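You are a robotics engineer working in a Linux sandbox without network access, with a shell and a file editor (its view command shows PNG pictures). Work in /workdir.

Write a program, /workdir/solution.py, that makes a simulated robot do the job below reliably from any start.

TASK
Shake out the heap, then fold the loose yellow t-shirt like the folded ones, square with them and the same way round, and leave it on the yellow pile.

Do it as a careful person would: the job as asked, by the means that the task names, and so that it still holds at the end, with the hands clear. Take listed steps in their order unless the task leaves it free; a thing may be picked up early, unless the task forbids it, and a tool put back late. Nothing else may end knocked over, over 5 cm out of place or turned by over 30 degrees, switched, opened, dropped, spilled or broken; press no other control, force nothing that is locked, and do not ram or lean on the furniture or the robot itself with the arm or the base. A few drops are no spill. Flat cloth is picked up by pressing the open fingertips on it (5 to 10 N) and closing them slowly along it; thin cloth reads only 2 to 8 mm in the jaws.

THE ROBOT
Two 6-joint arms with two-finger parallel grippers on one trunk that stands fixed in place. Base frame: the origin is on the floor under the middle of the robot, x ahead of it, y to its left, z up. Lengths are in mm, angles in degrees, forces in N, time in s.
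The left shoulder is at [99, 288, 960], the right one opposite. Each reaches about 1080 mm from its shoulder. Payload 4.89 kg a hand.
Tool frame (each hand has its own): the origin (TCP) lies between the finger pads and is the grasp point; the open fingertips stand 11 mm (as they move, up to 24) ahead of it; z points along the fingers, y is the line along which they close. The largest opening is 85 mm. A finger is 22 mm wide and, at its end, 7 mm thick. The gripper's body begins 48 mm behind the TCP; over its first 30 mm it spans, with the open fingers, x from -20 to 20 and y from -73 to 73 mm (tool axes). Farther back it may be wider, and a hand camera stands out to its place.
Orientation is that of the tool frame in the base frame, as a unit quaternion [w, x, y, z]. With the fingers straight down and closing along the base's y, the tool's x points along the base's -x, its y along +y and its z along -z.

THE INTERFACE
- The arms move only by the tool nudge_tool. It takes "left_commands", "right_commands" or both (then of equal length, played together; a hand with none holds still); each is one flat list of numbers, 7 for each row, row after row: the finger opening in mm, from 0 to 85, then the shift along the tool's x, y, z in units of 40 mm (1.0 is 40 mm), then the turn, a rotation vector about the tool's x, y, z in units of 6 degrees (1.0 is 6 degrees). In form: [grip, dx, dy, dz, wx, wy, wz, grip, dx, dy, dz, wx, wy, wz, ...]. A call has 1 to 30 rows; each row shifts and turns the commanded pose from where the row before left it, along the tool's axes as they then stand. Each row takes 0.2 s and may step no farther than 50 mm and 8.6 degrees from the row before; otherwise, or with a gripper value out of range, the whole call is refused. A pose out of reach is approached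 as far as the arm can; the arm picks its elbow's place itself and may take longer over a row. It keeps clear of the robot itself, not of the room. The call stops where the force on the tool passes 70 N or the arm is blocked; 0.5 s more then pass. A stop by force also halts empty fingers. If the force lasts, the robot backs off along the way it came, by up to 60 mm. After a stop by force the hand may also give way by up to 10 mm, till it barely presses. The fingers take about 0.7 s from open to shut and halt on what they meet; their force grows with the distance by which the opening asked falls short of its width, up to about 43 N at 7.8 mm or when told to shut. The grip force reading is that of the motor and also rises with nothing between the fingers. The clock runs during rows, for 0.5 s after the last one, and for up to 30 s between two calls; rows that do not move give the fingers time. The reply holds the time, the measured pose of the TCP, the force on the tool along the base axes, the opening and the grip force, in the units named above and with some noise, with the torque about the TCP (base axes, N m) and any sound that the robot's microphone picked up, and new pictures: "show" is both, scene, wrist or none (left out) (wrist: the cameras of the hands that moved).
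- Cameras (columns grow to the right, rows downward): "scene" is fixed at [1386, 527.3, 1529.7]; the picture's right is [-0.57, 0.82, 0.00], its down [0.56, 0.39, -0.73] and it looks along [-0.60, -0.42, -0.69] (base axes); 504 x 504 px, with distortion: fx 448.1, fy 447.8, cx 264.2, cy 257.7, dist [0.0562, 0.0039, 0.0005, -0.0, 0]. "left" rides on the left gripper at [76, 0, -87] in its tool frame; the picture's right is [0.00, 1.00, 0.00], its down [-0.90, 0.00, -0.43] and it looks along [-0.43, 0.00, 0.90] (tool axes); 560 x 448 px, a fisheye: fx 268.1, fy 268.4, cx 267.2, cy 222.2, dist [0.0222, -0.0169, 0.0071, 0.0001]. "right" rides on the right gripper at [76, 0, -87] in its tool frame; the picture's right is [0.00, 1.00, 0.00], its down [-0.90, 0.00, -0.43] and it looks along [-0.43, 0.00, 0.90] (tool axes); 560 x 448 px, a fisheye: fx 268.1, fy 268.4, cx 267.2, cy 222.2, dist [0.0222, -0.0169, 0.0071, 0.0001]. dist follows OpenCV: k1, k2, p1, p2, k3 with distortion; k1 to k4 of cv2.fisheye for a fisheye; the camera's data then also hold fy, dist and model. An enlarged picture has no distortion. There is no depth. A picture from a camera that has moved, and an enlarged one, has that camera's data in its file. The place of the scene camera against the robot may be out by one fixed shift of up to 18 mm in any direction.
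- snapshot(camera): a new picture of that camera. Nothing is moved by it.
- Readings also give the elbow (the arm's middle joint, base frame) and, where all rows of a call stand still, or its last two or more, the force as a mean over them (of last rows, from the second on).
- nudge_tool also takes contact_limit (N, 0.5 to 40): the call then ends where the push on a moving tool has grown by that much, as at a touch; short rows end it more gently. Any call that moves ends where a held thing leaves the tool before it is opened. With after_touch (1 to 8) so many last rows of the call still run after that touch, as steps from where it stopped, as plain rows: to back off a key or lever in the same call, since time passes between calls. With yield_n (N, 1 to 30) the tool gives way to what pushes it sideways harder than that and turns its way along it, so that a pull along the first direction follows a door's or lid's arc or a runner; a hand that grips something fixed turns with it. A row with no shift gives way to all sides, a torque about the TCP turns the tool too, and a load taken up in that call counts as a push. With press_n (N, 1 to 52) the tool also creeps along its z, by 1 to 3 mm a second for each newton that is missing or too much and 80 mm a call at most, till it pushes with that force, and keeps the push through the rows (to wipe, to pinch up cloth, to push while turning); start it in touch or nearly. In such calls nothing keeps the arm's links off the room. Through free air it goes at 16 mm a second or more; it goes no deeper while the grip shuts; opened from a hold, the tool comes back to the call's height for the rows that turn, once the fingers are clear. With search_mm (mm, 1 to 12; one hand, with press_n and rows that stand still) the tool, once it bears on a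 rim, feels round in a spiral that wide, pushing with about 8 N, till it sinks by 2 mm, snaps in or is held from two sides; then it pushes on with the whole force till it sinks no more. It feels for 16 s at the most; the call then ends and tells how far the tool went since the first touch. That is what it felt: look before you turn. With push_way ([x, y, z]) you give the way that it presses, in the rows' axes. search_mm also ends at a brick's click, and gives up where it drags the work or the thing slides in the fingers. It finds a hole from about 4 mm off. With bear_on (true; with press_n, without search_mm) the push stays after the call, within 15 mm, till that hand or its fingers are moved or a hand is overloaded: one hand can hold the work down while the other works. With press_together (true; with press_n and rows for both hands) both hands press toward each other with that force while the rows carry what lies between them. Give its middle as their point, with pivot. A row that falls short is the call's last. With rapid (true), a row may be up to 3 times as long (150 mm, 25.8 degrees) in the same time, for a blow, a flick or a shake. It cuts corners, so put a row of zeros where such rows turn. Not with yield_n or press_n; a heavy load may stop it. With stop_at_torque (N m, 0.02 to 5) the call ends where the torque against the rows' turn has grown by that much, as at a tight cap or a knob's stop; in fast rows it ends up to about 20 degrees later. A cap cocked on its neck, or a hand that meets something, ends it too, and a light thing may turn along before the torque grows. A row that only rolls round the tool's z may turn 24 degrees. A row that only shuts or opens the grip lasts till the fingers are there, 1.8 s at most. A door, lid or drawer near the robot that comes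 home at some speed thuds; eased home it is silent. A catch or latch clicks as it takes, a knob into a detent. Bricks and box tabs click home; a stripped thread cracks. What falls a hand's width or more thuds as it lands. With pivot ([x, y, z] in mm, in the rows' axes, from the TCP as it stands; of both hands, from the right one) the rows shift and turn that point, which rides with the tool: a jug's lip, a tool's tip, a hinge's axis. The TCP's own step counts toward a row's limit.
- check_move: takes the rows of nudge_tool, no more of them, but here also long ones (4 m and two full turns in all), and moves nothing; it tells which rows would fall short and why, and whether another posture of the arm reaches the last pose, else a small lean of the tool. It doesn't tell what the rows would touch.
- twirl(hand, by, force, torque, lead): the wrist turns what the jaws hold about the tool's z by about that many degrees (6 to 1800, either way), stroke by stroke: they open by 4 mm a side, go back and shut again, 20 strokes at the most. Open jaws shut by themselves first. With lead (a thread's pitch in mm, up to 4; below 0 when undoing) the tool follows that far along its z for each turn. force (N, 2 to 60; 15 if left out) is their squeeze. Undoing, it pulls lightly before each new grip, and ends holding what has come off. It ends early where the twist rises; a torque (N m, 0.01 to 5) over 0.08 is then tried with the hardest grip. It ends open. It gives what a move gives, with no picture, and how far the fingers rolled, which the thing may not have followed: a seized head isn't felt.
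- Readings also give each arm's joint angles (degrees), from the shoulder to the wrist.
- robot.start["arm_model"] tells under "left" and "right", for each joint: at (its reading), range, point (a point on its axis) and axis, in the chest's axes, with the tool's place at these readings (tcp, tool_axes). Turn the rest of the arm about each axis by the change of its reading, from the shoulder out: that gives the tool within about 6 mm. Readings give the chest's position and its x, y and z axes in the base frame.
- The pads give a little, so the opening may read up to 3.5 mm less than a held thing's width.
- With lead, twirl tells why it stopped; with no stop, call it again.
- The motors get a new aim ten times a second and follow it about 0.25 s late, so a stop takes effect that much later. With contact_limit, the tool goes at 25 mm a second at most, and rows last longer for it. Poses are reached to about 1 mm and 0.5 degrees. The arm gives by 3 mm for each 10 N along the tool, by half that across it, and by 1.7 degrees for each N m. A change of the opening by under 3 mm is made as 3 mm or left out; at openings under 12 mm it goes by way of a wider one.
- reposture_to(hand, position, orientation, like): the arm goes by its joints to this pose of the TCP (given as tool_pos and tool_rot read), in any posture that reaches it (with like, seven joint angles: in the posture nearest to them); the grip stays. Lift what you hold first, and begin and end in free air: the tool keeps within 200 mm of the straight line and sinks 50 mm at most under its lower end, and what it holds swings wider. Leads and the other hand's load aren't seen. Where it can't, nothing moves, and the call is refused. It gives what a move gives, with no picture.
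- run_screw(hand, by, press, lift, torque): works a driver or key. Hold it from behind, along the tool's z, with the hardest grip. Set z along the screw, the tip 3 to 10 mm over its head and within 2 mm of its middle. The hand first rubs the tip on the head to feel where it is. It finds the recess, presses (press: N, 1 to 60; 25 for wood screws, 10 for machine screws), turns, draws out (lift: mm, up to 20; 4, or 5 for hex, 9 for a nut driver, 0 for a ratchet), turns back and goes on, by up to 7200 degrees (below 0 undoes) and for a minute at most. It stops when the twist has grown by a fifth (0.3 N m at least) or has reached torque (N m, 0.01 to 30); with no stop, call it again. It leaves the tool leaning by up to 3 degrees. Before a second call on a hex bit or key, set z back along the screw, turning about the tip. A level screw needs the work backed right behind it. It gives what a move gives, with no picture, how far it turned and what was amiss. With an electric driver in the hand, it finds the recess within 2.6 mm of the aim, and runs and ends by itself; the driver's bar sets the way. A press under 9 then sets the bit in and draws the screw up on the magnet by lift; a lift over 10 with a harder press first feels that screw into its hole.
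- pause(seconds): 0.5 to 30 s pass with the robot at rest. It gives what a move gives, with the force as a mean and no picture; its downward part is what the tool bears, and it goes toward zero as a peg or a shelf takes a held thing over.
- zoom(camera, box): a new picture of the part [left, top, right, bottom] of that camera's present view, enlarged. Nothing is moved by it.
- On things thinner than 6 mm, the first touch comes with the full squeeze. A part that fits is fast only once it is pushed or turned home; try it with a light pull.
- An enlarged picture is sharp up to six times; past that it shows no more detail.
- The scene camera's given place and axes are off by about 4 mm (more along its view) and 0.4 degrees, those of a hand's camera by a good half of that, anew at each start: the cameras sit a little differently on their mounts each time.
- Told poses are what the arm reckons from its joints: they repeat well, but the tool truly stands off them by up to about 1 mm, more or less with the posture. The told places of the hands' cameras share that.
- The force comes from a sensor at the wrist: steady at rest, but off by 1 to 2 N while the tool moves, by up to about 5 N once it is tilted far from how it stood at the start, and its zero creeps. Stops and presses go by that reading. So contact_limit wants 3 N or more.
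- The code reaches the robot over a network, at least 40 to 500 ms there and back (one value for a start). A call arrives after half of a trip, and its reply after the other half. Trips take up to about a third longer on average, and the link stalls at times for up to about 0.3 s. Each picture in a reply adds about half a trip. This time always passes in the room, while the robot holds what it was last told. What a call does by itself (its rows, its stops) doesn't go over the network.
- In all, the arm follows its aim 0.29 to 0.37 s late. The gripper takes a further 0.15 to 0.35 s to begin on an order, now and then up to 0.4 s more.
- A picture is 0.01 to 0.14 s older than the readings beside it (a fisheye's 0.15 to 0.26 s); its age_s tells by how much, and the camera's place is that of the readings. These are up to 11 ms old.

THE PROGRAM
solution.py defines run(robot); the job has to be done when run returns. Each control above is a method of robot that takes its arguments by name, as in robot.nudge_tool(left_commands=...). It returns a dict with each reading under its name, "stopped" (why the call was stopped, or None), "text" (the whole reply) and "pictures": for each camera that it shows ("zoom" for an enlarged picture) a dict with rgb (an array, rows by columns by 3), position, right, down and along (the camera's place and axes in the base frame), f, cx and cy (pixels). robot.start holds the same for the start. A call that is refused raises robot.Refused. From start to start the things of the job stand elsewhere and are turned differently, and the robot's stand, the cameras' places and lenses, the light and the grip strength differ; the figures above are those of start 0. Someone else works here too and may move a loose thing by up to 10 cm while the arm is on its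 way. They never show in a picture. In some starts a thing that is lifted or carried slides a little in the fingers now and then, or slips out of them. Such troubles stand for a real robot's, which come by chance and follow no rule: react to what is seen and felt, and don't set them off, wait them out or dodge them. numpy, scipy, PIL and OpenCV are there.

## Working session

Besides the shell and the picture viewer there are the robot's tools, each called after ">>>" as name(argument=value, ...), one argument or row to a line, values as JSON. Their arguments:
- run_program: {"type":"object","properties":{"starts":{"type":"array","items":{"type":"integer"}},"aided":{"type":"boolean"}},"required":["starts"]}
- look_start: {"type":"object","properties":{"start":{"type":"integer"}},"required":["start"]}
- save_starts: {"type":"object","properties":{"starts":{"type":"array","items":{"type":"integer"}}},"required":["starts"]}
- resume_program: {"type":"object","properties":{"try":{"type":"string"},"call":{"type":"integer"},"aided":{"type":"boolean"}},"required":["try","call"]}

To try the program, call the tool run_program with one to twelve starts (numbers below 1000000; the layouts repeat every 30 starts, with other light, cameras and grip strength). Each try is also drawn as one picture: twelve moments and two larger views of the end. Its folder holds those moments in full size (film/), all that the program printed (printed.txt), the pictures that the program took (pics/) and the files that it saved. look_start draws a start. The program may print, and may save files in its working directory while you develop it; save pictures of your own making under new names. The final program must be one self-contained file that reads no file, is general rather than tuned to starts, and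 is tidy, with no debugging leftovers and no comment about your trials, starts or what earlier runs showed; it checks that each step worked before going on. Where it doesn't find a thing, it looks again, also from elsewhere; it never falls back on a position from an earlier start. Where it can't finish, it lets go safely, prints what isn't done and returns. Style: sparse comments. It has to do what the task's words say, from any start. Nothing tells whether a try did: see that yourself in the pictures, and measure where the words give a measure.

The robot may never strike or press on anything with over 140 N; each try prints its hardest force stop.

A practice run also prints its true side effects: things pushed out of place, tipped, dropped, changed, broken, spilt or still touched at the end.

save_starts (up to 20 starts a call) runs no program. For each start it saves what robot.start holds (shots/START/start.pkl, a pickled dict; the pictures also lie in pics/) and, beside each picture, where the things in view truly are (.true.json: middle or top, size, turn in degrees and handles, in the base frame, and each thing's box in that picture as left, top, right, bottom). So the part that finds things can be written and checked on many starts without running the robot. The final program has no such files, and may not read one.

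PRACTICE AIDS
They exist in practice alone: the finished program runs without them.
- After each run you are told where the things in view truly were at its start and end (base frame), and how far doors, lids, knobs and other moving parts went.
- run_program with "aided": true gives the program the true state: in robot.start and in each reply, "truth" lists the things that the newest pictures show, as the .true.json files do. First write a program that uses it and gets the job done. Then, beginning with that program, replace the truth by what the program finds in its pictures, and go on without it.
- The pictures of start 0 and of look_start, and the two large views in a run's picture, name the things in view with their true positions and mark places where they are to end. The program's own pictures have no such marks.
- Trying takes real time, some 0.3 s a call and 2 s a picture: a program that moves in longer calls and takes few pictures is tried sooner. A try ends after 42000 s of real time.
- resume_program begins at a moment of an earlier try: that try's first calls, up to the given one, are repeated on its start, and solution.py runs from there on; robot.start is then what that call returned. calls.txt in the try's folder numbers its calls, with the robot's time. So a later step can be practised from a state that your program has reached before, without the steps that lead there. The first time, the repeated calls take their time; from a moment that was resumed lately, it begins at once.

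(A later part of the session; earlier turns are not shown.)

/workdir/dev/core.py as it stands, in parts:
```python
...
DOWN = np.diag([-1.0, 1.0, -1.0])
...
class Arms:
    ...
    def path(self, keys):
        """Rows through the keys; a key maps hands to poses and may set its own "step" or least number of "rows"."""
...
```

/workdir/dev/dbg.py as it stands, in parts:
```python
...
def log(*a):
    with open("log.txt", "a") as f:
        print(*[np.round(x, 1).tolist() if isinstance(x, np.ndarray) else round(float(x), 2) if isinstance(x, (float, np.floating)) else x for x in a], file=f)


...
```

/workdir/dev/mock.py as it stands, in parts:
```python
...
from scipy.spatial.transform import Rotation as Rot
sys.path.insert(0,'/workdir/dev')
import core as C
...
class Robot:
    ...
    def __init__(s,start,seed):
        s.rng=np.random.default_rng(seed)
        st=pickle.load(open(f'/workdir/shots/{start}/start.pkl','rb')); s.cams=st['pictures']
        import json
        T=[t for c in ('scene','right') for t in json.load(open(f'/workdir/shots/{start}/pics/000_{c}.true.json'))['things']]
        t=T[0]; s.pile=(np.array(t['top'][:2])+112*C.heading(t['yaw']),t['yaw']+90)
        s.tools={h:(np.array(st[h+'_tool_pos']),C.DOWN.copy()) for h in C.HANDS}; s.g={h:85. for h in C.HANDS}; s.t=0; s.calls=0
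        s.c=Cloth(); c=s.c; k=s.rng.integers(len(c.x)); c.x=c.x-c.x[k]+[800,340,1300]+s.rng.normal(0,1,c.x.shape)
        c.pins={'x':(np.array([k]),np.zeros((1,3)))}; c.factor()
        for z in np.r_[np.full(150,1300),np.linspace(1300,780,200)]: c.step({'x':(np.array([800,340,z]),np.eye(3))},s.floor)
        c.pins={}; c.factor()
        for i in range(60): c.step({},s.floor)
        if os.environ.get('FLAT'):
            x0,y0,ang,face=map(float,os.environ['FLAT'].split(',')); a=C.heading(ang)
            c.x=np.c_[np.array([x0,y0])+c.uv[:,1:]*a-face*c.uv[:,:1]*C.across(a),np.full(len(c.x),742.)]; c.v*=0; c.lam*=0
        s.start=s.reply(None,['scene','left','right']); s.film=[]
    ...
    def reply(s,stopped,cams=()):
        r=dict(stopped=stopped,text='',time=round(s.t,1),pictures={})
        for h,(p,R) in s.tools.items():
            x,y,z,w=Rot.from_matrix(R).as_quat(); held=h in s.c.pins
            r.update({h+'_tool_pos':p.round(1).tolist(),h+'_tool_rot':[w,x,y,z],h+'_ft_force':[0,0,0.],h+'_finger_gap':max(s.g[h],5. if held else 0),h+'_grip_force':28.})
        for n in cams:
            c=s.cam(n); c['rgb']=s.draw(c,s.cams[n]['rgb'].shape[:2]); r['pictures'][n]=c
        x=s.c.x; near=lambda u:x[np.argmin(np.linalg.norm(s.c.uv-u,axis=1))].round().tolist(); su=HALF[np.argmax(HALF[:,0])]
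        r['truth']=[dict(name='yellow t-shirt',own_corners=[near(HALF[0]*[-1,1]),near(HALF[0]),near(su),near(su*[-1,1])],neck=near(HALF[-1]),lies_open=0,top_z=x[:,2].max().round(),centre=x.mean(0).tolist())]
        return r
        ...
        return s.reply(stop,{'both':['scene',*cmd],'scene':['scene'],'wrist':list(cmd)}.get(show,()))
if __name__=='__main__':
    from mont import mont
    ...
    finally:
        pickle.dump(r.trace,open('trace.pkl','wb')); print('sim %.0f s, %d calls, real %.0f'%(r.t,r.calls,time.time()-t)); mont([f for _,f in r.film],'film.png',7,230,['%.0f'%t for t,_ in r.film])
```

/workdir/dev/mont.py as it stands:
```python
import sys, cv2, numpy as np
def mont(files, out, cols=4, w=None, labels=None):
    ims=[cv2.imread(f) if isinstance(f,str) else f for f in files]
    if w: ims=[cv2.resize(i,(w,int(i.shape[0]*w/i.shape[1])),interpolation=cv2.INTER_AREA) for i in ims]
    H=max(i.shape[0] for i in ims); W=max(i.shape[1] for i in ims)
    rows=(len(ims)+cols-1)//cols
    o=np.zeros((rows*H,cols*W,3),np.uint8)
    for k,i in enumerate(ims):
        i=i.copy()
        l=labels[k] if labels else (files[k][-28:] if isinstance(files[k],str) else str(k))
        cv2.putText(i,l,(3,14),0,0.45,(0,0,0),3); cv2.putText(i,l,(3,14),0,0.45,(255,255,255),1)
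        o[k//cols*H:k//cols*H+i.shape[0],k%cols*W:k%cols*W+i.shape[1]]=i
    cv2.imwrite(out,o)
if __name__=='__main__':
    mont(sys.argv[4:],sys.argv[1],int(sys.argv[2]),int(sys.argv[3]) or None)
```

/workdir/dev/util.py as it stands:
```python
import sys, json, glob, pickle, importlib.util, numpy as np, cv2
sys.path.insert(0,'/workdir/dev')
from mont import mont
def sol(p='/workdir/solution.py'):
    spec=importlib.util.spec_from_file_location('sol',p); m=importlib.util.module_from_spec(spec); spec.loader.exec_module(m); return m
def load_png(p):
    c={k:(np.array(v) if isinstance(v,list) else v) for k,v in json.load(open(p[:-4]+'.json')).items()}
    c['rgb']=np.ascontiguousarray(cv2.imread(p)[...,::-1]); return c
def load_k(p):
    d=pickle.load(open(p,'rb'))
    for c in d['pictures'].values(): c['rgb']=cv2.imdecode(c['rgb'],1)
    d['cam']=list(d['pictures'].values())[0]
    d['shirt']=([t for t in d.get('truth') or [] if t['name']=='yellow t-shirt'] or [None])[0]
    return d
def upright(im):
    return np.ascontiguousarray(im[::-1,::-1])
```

```bash
cd /workdir; cat > dev/replay.py <<'E'
# replay.py RUN START [variant start]: kinematic robot fed with the pictures of an earlier try
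import sys,os,glob,pickle
sys.path.insert(0,'/workdir/dev')
from util import *
import mock, core as C
class Still:
    def __init__(s): s.pins={}; s.v=np.zeros((1,3)); s.x=np.array([[0,0,0.]]); s.uv=np.zeros((1,2))
    def step(s,*a): pass
    def factor(s): pass
class R(mock.Robot):
    def __init__(s,run,start,vs):
        st=pickle.load(open(f'/workdir/shots/{vs}/start.pkl','rb')); s.cams=st['pictures']
        s.tools={h:(np.array(st[h+'_tool_pos']),C.DOWN.copy()) for h in C.HANDS}; s.g={h:85. for h in C.HANDS}; s.t=0; s.calls=0
        s.c=Still(); s.film=[]; s.pile=(np.array([790,-250.]),0); s.start=s.reply(None); s.start['pictures']=st['pictures']
        s.files=sorted(glob.glob(f'/workdir/runs/{run}_start{start}/k*.pkl')); s.used=set(); s.tag=None
    def draw(s,c,shape): return np.zeros(shape+(3,),np.uint8)
    def reply(s,stopped,cams=()):
        r=mock.Robot.reply(s,stopped); r['truth']=None
        for h in C.HANDS: r[h+'_finger_gap']=max(s.g[h],4.)
        return r
    def zoom(s,camera,box):
        if camera=='scene': return mock.Robot.zoom(s,camera,box)
        tag=sys._getframe(1).f_locals['tag']
        fs=[f for f in s.files if f.endswith('_%s.pkl'%tag)]
        f=([f for f in fs if f not in s.used] or fs[-1:])[0]; s.used.add(f)
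        o=s.reply(None); o['pictures']={'zoom':load_k(f)['cam']}; return o
if __name__=='__main__':
    run,start=sys.argv[1:3]; os.system('rm -rf /tmp/rp; mkdir -p /tmp/rp'); os.chdir('/tmp/rp')
    m=sol(); m.keep=lambda *a,**k:None
    r=R(run,start,sys.argv[3] if len(sys.argv)>3 else start)
    try: m.run(r)
    finally:
        os.system("grep -v '^  call\|^pinch\|^fit\|^pile\|^span\|^body\|^collar' log.txt | cut -c1-250"); print('sim %.0f s, %d calls'%(r.t,r.calls))
E
for s in 2 5 4 1; do echo "== $s"; python dev/replay.py 017 $s 2>&1 | tail -40; done
```

```text
== 2
/workdir/dev/replay.py:33: SyntaxWarning: invalid escape sequence '\|'
  os.system("grep -v '^  call\|^pinch\|^fit\|^pile\|^span\|^body\|^collar' log.txt | cut -c1-250"); print('sim %.0f s, %d calls'%(r.t,r.calls))
variant {'mode': 'E', 'turn': 1, 'inset': 10, 'tilt': 36, 'sweep': 1}
step trail
step ends
step hem
shirt [1001.7, 156.4] 176.74 fit [1000.1, 156.3] 178.07 746.5 hem 1.72 [[165, 160], [164, 161], [166, 155], [236, 175], [178, 175]]
try [307.7, 222.9] [307.7, -14.9] 12 slant 36
try [307.7, 222.9] [307.7, -14.9] 20 slant 36
try [307.7, 222.9] [307.7, -14.9] 28 slant 36
plan 17.3 [686.6, 184.2, 778.0, -39.3, 22.1, 11.7, 0.0]
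shirt [1003.5, 137.3] 174.69 fit [1003.3, 138.5] 174.32 658.21 hem -0.13 [[86, 163], [87, 162], [88, 156], [89, 181], [88, 173]]
try [316.6, 173.5] [316.6, 53.6] 12 slant 16
plan 61.13 [695.7, 206.5, 779.0, 100.7, -6.7, 35.4, 0.0]
strip [999.8, 158.4] 180.47 82.09 75.28 out [387.1, -88.8] 13.88 short 26.83 collar [413.8, -19.9] [[78, 84], [80, 81], [81, 77], [78, 78], [71, 89]]
CHECK the sides do not lie straight ok
slide [999.8, 158.4] 180.47 [965.0, 158.1] 180.47
strip [967.8, 161.7] 181.27 79.45 76.91 out [354.1, -84.2] 7.17 short -5.06 collar False [[79, 79], [80, 79], [79, 77], [75, 77], [72, 87]]
CHECK the sides do not lie straight ok
clamp 384.49 70
packet [556.3, 154.1] 3.21 length 218.96 width 162.6 163.2 out 14.5 print 0.84 [-5.6, 3.7]
CHECK the folded shirt is not neat ok
deep 22.17 63.3
end [-10.1, -5.8] [-1.6, 0.5] print 1.01 [-7.6, 1.9]
CHECK the shirt does not lie square on the pile ok
WARN t=71.6 arms close 1 [943. 110. 876.] [716. 173. 865.]
WARN t=104.7 below surface left [600. 223. 734.]
WARN t=104.7 below surface right [604.  84. 734.]
sim 139 s, 38 calls
== 5
/workdir/dev/replay.py:33: SyntaxWarning: invalid escape sequence '\|'
  os.system("grep -v '^  call\|^pinch\|^fit\|^pile\|^span\|^body\|^collar' log.txt | cut -c1-250"); print('sim %.0f s, %d calls'%(r.t,r.calls))
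variant {'mode': 'E', 'turn': 1, 'inset': 6, 'tilt': 20, 'sweep': 1}
step trail
step ends
step hem
shirt [1006.4, 146.5] 177.17 fit [1002.9, 148.2] 179.57 683.53 hem 1.25 [[162, 157], [162, 157], [163, 154], [222, 213], [147, 171]]
try [318.3, 213.6] [318.3, -5.6] 12 slant 32
try [318.3, 213.6] [318.3, -5.6] 20 slant 32
try [318.3, 213.6] [318.3, -5.6] 28 slant 32
plan 14.14 [680.0, 163.2, 778.3, -34.8, 22.1, 11.7, 0.0]
shirt [1009.0, 131.1] 175.75 fit [1008.1, 138.3] 178.88 725.11 hem -0.59 [[84, 159], [89, 158], [93, 157], [96, 221], [100, 182]]
try [315.2, 217.8] [315.2, -1.8] 12 slant 32
plan 39.3 [698.2, 145.7, 779.5, 117.7, -9.3, 17.7, 0.0]
strip [1005.4, 149.8] 179.52 81.93 92.98 out [392.3, -98.9] 5.21 short 32.44 collar [416.1, -10.1] [[78, 84], [85, 85], [90, 85], [90, 94], [91, 93]]
CHECK the sides do not lie straight ok
slide [1005.4, 149.8] 179.52 [965.0, 150.1] 179.52
strip [967.3, 146.4] 179.09 79.59 91.22 out [356.9, -97.9] 7.12 short -5.68 collar False [[79, 81], [84, 84], [88, 85], [89, 91], [88, 98]]
CHECK the sides do not lie straight ok
clamp 383.53 75.9
packet [558.6, 148.3] 0.59 length 219.07 width 183.92 182.89 out 1.75 print 1.0 [-1.7, 7.2]
CHECK the folded shirt is not neat ok
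deep 22.6 73.96
end [-15.5, -9.0] [-12.8, 8.5] print 1.02 [-6.5, 7.9]
CHECK the shirt does not lie square on the pile ok
WARN t=72.0 arms close -5 [946. 104. 879.] [709. 152. 867.]
WARN t=105.7 below surface left [604. 228. 734.]
WARN t=105.7 below surface right [601.  76. 734.]
sim 147 s, 40 calls
== 4
/workdir/dev/replay.py:33: SyntaxWarning: invalid escape sequence '\|'
  os.system("grep -v '^  call\|^pinch\|^fit\|^pile\|^span\|^body\|^collar' log.txt | cut -c1-250"); print('sim %.0f s, %d calls'%(r.t,r.calls))
variant {'mode': 'E', 'turn': 1, 'inset': 10, 'tilt': 36, 'sweep': 0}
step trail
step ends
step hem
shirt [1008.3, 149.0] 177.72 fit [986.5, 150.9] 178.52 688.2 hem 1.64 [[165, 168], [165, 163], [165, 163], [233, 223], [208, 208]]
try [319.2, 228.6] [319.2, -20.6] 12 slant 36
try [319.2, 228.6] [319.2, -20.6] 20 slant 36
try [319.2, 228.6] [319.2, -20.6] 28 slant 36
try [319.2, 228.6] [319.2, -20.6] 36 slant 36
try [326.3, 218.9] [326.3, -10.9] 12 slant 36
try [326.3, 218.9] [326.3, -10.9] 20 slant 36
plan 14.12 [674.1, 168.2, 778.1, -38.3, 22.1, 11.7, 0.0]
shirt [1007.1, 135.2] 175.73 fit [1008.2, 135.9] 178.8 318.41 hem -0.73 [[110, 161], [113, 157], [119, 157], [118, 223], [116, 192]]
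try [318.6, 217.2] [318.6, -1.2] 12 slant 36
plan 38.09 [696.4, 146.1, 779.0, 121.7, -18.9, 30.6, 0.0]
strip [1008.2, 137.6] 178.09 96.44 105.82 out [250.8, 106.1] 3.55 short 35.42 collar [422.5, -14.1] [[93, 98], [97, 99], [105, 102], [104, 104], [100, 106]]
CHECK the sides do not lie straight FAILED
slide [1008.2, 137.6] 178.09 [964.8, 139.1] 178.09
strip [958.8, 142.7] 178.95 92.34 103.86 out [346.9, -111.0] 7.9 short -14.13 collar False [[93, 95], [97, 96], [102, 102], [100, 104], [99, 111]]
CHECK the sides do not lie straight FAILED
slide [958.8, 142.7] 178.95 [980.9, 142.3] 178.95
strip [958.5, 140.7] 178.22 94.62 105.45 out [348.0, -108.6] 3.86 short -14.35 collar False [[92, 97], [96, 96], [103, 101], [102, 102], [102, 108]]
CHECK the sides do not lie straight FAILED
slide [958.5, 140.7] 178.22 [980.8, 140.0] 178.22
strip [958.5, 140.7] 178.23 94.62 105.45 out [348.0, -108.6] 3.87 short -14.36 collar False [[92, 97], [96, 96], [103, 101], [102, 102], [102, 108]]
CHECK the sides do not lie straight FAILED
slide [958.5, 140.7] 178.23 [980.8, 140.0] 178.23
SETBACK the shirt would not slide
not done: the shirt would not slide
sim 119 s, 36 calls
== 1
/workdir/dev/replay.py:33: SyntaxWarning: invalid escape sequence '\|'
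  os.system("grep -v '^  call\|^pinch\|^fit\|^pile\|^span\|^body\|^collar' log.txt | cut -c1-250"); print('sim %.0f s, %d calls'%(r.t,r.calls))
variant {'mode': 'Z', 'turn': 1, 'inset': 10, 'tilt': 20, 'sweep': 0}
step trail
step ends
step hem
shirt [997.6, 152.3] 171.49 fit [992.2, 149.5] 170.28 572.75 hem -0.56 [[161, 158], [164, 167], [164, 162], [236, 182], [200, 174]]
try [324.7, 227.4] [334.8, 16.6] 20
plan 49.13 [656.9, 177.0, 779.6, 76.5, 18.0, 21.4, 0.0]
shirt [999.0, 139.9] 170.65 fit [1004.5, 135.6] 171.98 427.58 hem -3.96 [[95, 158], [99, 164], [102, 163], [103, 187], [105, 178]]
try [324.8, 179.5] [334.9, 66.5] 20
plan 32.06 [672.4, 251.4, 779.5, 50.7, 17.8, 21.7, 0.0]
strip [997.0, 140.7] 170.84 72.71 105.45 out [354.3, -130.6] 26.67 short 29.22 collar [414.4, -3.6] [[69, 77], [80, 80], [93, 90], [98, 121], [101, 131]]
CHECK the sides do not lie straight FAILED
slide [997.0, 140.7] 170.84 [960.3, 146.6] 170.84
strip [994.7, 150.5] 174.56 77.67 92.57 out [202.2, -90.7] 5.48 short 23.55 collar False [[72, 73], [81, 81], [89, 91], [89, 92], [87, 93]]
CHECK the sides do not lie straight ok
slide [994.7, 150.5] 174.56 [963.3, 153.5] 174.56
strip [964.7, 161.3] 175.93 71.86 94.93 out [288.1, -94.5] 5.09 short -7.41 collar False [[70, 73], [81, 80], [88, 87], [89, 94], [88, 95]]
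CHECK the sides do not lie straight ok
clamp 386.32 80.28
packet [543.4, 150.9] -6.02 length 222.26 width 175.57 140.92 out 3.59 print 0.0 [14.0, -10.9]
CHECK the folded shirt is not neat FAILED
deep 31.44 69.78
end [0.9, 0.5] [-1.9, 14.8] print 0.0 [15.0, -10.9]
CHECK the shirt does not lie square on the pile FAILED
WARN t=107.6 below surface left [604. 267. 734.]
sim 141 s, 39 calls
```

```bash
cd /workdir; ls; ls dev; wc -l dev/core.py dev/see.py dev/job.py dev/dbg.py solution.py; cat dev/core.py
```

```text
dev
mockrun
pics
runs
shots
solution.py
start0
view
base.py
build.sh
core.py
dbg.py
dry.py
dry_tail.py
endm.py
endv.py
exp.py
job.py
job_011.py
job_015.py
job_017.py
kin.py
kview.py
mock.py
mont.py
ortho.py
piles.json
replay.py
rows.py
see.py
see_011.py
setvar.py
shape.py
sol_011.py
sol_015.py
t.py
t2.py
t3.py
t4.py
t5.py
tfit.py
util.py
var12.py
var13.py
   273 dev/core.py
   249 dev/see.py
   562 dev/job.py
    35 dev/dbg.py
  1119 solution.py
  2238 total
import numpy as np
import cv2
from scipy.ndimage import gaussian_filter1d
from scipy.spatial import cKDTree
from scipy.spatial.transform import Rotation

HANDS = ("left", "right")
ARM_BASE = {"left": np.array([60.0, 420.0, 960.0]), "right": np.array([60.0, -420.0, 960.0])}
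DOWN = np.diag([-1.0, 1.0, -1.0])
X, Y, Z, YAW, LEAN_X, LEAN_Y, GRIP = range(7)
REACH = 803.0
CAMERA = np.array([76.0, 0.0, -87.0])
UP = np.array([0, 0, 1.0, 0, 0, 0, 0])


def norm(v):
    return float(np.linalg.norm(v))


def unit(v):
    return np.asarray(v, float) / (norm(v) + 1e-9)


def heading(deg):
    return np.array([np.cos(np.radians(deg)), np.sin(np.radians(deg))])


def azimuth(v):
    return float(np.degrees(np.arctan2(v[1], v[0])))


def across(v):
    return np.array([-v[1], v[0]])


def wrap(deg, period=360.0):
    return (deg + period / 2) % period - period / 2


# ---------------------------------------------------------------- cameras

def project(cam, pts):
    d = np.asarray(pts, float) - cam["position"]
    x, y, z = d @ cam["right"], d @ cam["down"], d @ cam["along"]
    k = cam.get("dist")
    if cam.get("model") == "fisheye":
        r = np.hypot(x, y) + 1e-9
        t = np.arctan2(r, z)
        s = t * (1 + k[0] * t**2 + k[1] * t**4 + k[2] * t**6 + k[3] * t**8) / r
    else:
        s = 1 / np.maximum(z, 1e-3)
        if k is not None:
            q = np.minimum((x * x + y * y) * s * s, 4.0)
            s = s * (1 + k[0] * q + k[1] * q * q)
    return np.stack([cam["cx"] + cam["f"] * x * s, cam["cy"] + cam.get("fy", cam["f"]) * y * s], -1)


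def rays(cam, px):
    px = np.asarray(px, float)
    u, v = (px[..., 0] - cam["cx"]) / cam["f"], (px[..., 1] - cam["cy"]) / cam["f"]
    return u[..., None] * cam["right"] + v[..., None] * cam["down"] + cam["along"]


# ---------------------------------------------------------------- arms

def pose(xy, z, yaw=0.0, lean=(0.0, 0.0), grip=85.0):
    """A pose is the TCP, a turn about the vertical, a lean of the fingers (degrees toward x and y) and an opening."""
    return np.array([xy[0], xy[1], z, yaw, lean[0], lean[1], grip], float)


def moved(q, xy=None, z=None, yaw=None, lean=None, grip=None):
    q = q.copy()
    for where, value in ((slice(0, 2), xy), (Z, z), (YAW, yaw), (slice(4, 6), lean), (GRIP, grip)):
        if value is not None:
            q[where] = value
    return q


def frame(q):
    tilt = cv2.Rodrigues(np.radians([q[LEAN_Y], -q[LEAN_X], 0.0]))[0]
    return tilt @ cv2.Rodrigues(np.radians([0.0, 0.0, q[YAW]]))[0] @ DOWN


def pose_of(position, R, like):
    """The pose with these tool axes, its turn and its opening like those of another."""
    lean = unit(R[:2, 2]) * np.degrees(np.arccos(np.clip(-R[2, 2], -1, 1)))
    rest = frame(pose((0, 0), 0, 0, lean)).T @ R
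    return pose(position, position[2], like[YAW] + wrap(-azimuth(rest[:2, 0]) - like[YAW]), lean, like[GRIP])


def turn_between(A, B):
    return np.degrees(cv2.Rodrigues(A.T @ B)[0].ravel())


def tip_length(opening):
    return float(np.interp(opening, [0, 20, 40, 60, 85], [23.3, 23.7, 22.0, 18.3, 10.3]))


def arm_shape(hand, q):
    """Stretch of the arm from shoulder to wrist, the angle of the first wrist joint, and the arm's middle line."""
    R = frame(q)
    z, base = R[:, 2], ARM_BASE[hand]
    w = q[:3] - 242 * z - base
    az = np.arctan2(w[1], w[0]) + np.sign(base[1]) * np.arcsin(min(1.0, 133.3 / np.hypot(w[0], w[1])))
    e = np.array([np.cos(az), np.sin(az), 0.0])
    a = unit([-z[2] * e[0], -z[2] * e[1], z[0] * e[0] + z[1] * e[1]])
    w4 = w - 99.7 * a
    u, v = w4 @ e, w4[2]
    stretch = np.hypot(u, v)
    rise = np.arctan2(v, u) + np.arccos(np.clip((stretch**2 + 425**2 - 392**2) / (850 * stretch), -1, 1))
    elbow = 425 * (np.cos(rise) * e + [0, 0, np.sin(rise)])
    line = [q[:3], w + base, w4 + base, u * e + [0, 0, v] + base, elbow + base]
    bend = np.arctan2(u - elbow @ e, v - elbow[2]) % (2 * np.pi) + np.arctan2(a[2], a @ e)
    return stretch, np.degrees(bend), np.array(line)


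def within_reach(hand, q, limit=REACH):
    """The pose, leant outward as far as it takes to reach it."""
    out = unit(q[:2] - ARM_BASE[hand][:2])
    q = q.copy()
    while arm_shape(hand, q)[0] > limit and q[4:6] @ out < 88:
        q[4:6] += out
    return q


def tips_at(hand, xy, z, yaw, lean=(0.0, 0.0), grip=0.0):
    """The pose that has the fingertips over xy and the lower one on the level z."""
    q = pose(xy, z, yaw, lean, grip)
    for again in (True, True, True, False):
        R = frame(q)
        q[:3] = [*xy, z + (grip / 2 + 3) * abs(R[2, 1]) + 10.5 * abs(R[2, 0])] - tip_length(grip) * R[:, 2]
        if again:
            q = within_reach(hand, q)
    return q


def tips(q):
    return q[:3] + tip_length(q[GRIP]) * frame(q)[:, 2]


def pinch_pose(hand, xy, z, closing, opening=60.0, least_tilt=0, most_tilt=32, strict=1.0):
    """Both fingertips on the level z at xy, closing as nearly along the given direction as reach allows."""
    best = None
    radial = azimuth(np.asarray(xy) - ARM_BASE[hand][:2])
    for yaw in azimuth(closing) + np.arange(-360, 361, 7.5):
        if abs(yaw - radial) > 110:
            continue
        cost = strict * abs(wrap(yaw + 90 - azimuth(closing), 180)) + 0.2 * abs(yaw - radial)
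        for tilt in range(least_tilt, most_tilt + 1 if abs(yaw - radial) < 60 else 1, 4):
            if best is not None and cost + 0.8 * tilt >= best[0]:
                break
            q = pose(xy, z + 10.5 * np.sin(np.radians(tilt)), yaw, tilt * heading(yaw), opening)
            q[:3] -= tip_length(opening) * frame(q)[:, 2]
            if arm_shape(hand, q)[0] <= REACH - 3:
                best = (cost + 0.8 * tilt, q)
                break
    return None if best is None else best[1]


def arms_gap(poses):
    """About how far the two arms are apart."""
    balls = []
    for h in HANDS:
        line = arm_shape(h, poses[h])[2]
        line[0] += 0.25 * (line[1] - line[0])
        offset = line[2] - line[3]
        line = np.vstack([line, line[4] + offset, ARM_BASE[h] + offset])
        links = [np.c_[np.linspace(a, b, 8), np.full(8, r)] for a, b, r in zip(line, line[1:], (55, 58, 58, 50, 70, 60))]
        balls.append(np.vstack([*links, [*(poses[h][:3] + frame(poses[h]) @ CAMERA), 28]]))
    a, b = balls[0][:, None], balls[1][None]
    return float((np.linalg.norm(a[..., :3] - b[..., :3], axis=2) - a[..., 3] - b[..., 3]).min())


class Trouble(Exception):
    """The job cannot be finished."""


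class Setback(Exception):
    """The shirt has to be shaken out and folded again."""


class Arms:
    """Turns key poses into rows and keeps track of the commanded poses."""

    def __init__(self, robot):
        self.robot = robot
        self.state = robot.start
        self.at = {h: self.measured(h, pose((0, 0), 0)) for h in HANDS}

    def measured(self, hand, like):
        w, x, y, z = self.state[hand + "_tool_rot"]
        return pose_of(self.state[hand + "_tool_pos"], Rotation.from_quat([x, y, z, w]).as_matrix(), like)

    def gap(self, hand):
        return self.state[hand + "_finger_gap"]

    def force(self, hand):
        return np.array(self.state[hand + "_ft_force"])

    def path(self, keys):
        """Rows through the keys; a key maps hands to poses and may set its own "step" or least number of "rows"."""
        now = dict(self.at)
        rows = []
        for key in keys:
            a, b = now, {h: key.get(h, now[h]) for h in HANDS}
            longest = key.get("step", 48)
            most_turn = 8.3 if longest <= 49 else 16.0

            def between(s):
                return {h: within_reach(h, moved(a[h] + s * (b[h] - a[h]), grip=b[h][GRIP])) if h in key else a[h]
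                        for h in HANDS}

            def size(p, q):
                return max(max(norm(q[h][:3] - p[h][:3]) / longest,
                               norm(turn_between(frame(p[h]), frame(q[h]))) / most_turn) for h in HANDS)

            ends = between(1.0)
            n = int(np.ceil(max(key.get("rows", 1), size(a, ends), *(abs(b[h][YAW] - a[h][YAW]) / most_turn for h in HANDS))))
            todo, s0, last = list(np.arange(n, 0, -1) / n), 0.0, a
            while todo:
                row = between(todo[-1])
                if size(last, row) > 1.02 and todo[-1] - s0 > 1e-3:
                    todo.append((s0 + todo[-1]) / 2)
                else:
                    rows.append(row)
                    s0, last = todo.pop(), row
            now = last
        return rows

    def play(self, rows, **options):
        """Runs up to 30 rows in one call, and gives the number of them that were done."""
        commands, rapid = {}, False
        for h in HANDS:
            if all(row[h] is self.at[h] for row in rows):
                continue
            q, flat = self.at[h], []
            for row in rows:
                R = frame(q)
                shift, turn = R.T @ (row[h][:3] - q[:3]), turn_between(R, frame(row[h]))
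                rapid |= norm(shift) > 49.9 or norm(turn) > 8.55
                flat += [row[h][GRIP], *(shift / 40), *(turn / 6)]
                q = row[h]
            commands[h] = [float(v) for v in flat]
        if rapid:
            options["rapid"] = True
        self.state = self.robot.nudge_tool(**{h + "_commands": c for h, c in commands.items()}, **options)
        off = [max(norm(row[h][:3] - self.state[h + "_tool_pos"]) for h in commands) for row in rows]
        cut = self.state["stopped"] or off[-1] > 25
        done = int(np.argmin(off)) if cut else len(rows)
        self.at = dict(rows[min(done, len(rows) - 1)])
        log_call(self, len(rows), done, options)
        for h in commands:
            seen = self.measured(h, self.at[h])
            seen[Z] -= 0.45 * max(self.force(h)[2], 0) * ("press_n" in options)
            if cut or "press_n" in options or (not rapid and norm(seen[:3] - self.at[h][:3]) > 2.5):
                self.at[h] = seen
        return done

    def go(self, *keys, **options):
        """Goes through the keys, and takes the way up again where a call ends early without a hard touch."""
        rows, stops = self.path(keys), 0
        while rows:
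            done = self.play(rows[:30], **options)
            if done < len(rows[:30]):
                if "contact_limit" in options:
                    return
                stops += 1
                if stops > 2 or max(norm(self.force(h)) for h in HANDS) > 40:
                    raise Trouble("an arm was held up")
                rest = [{**{h: q for h, q in row.items() if any(h in key for key in keys)}, "step": 48} for row in rows[done:]]
                rows = self.path(rest)
            else:
                rows = rows[30:]
```

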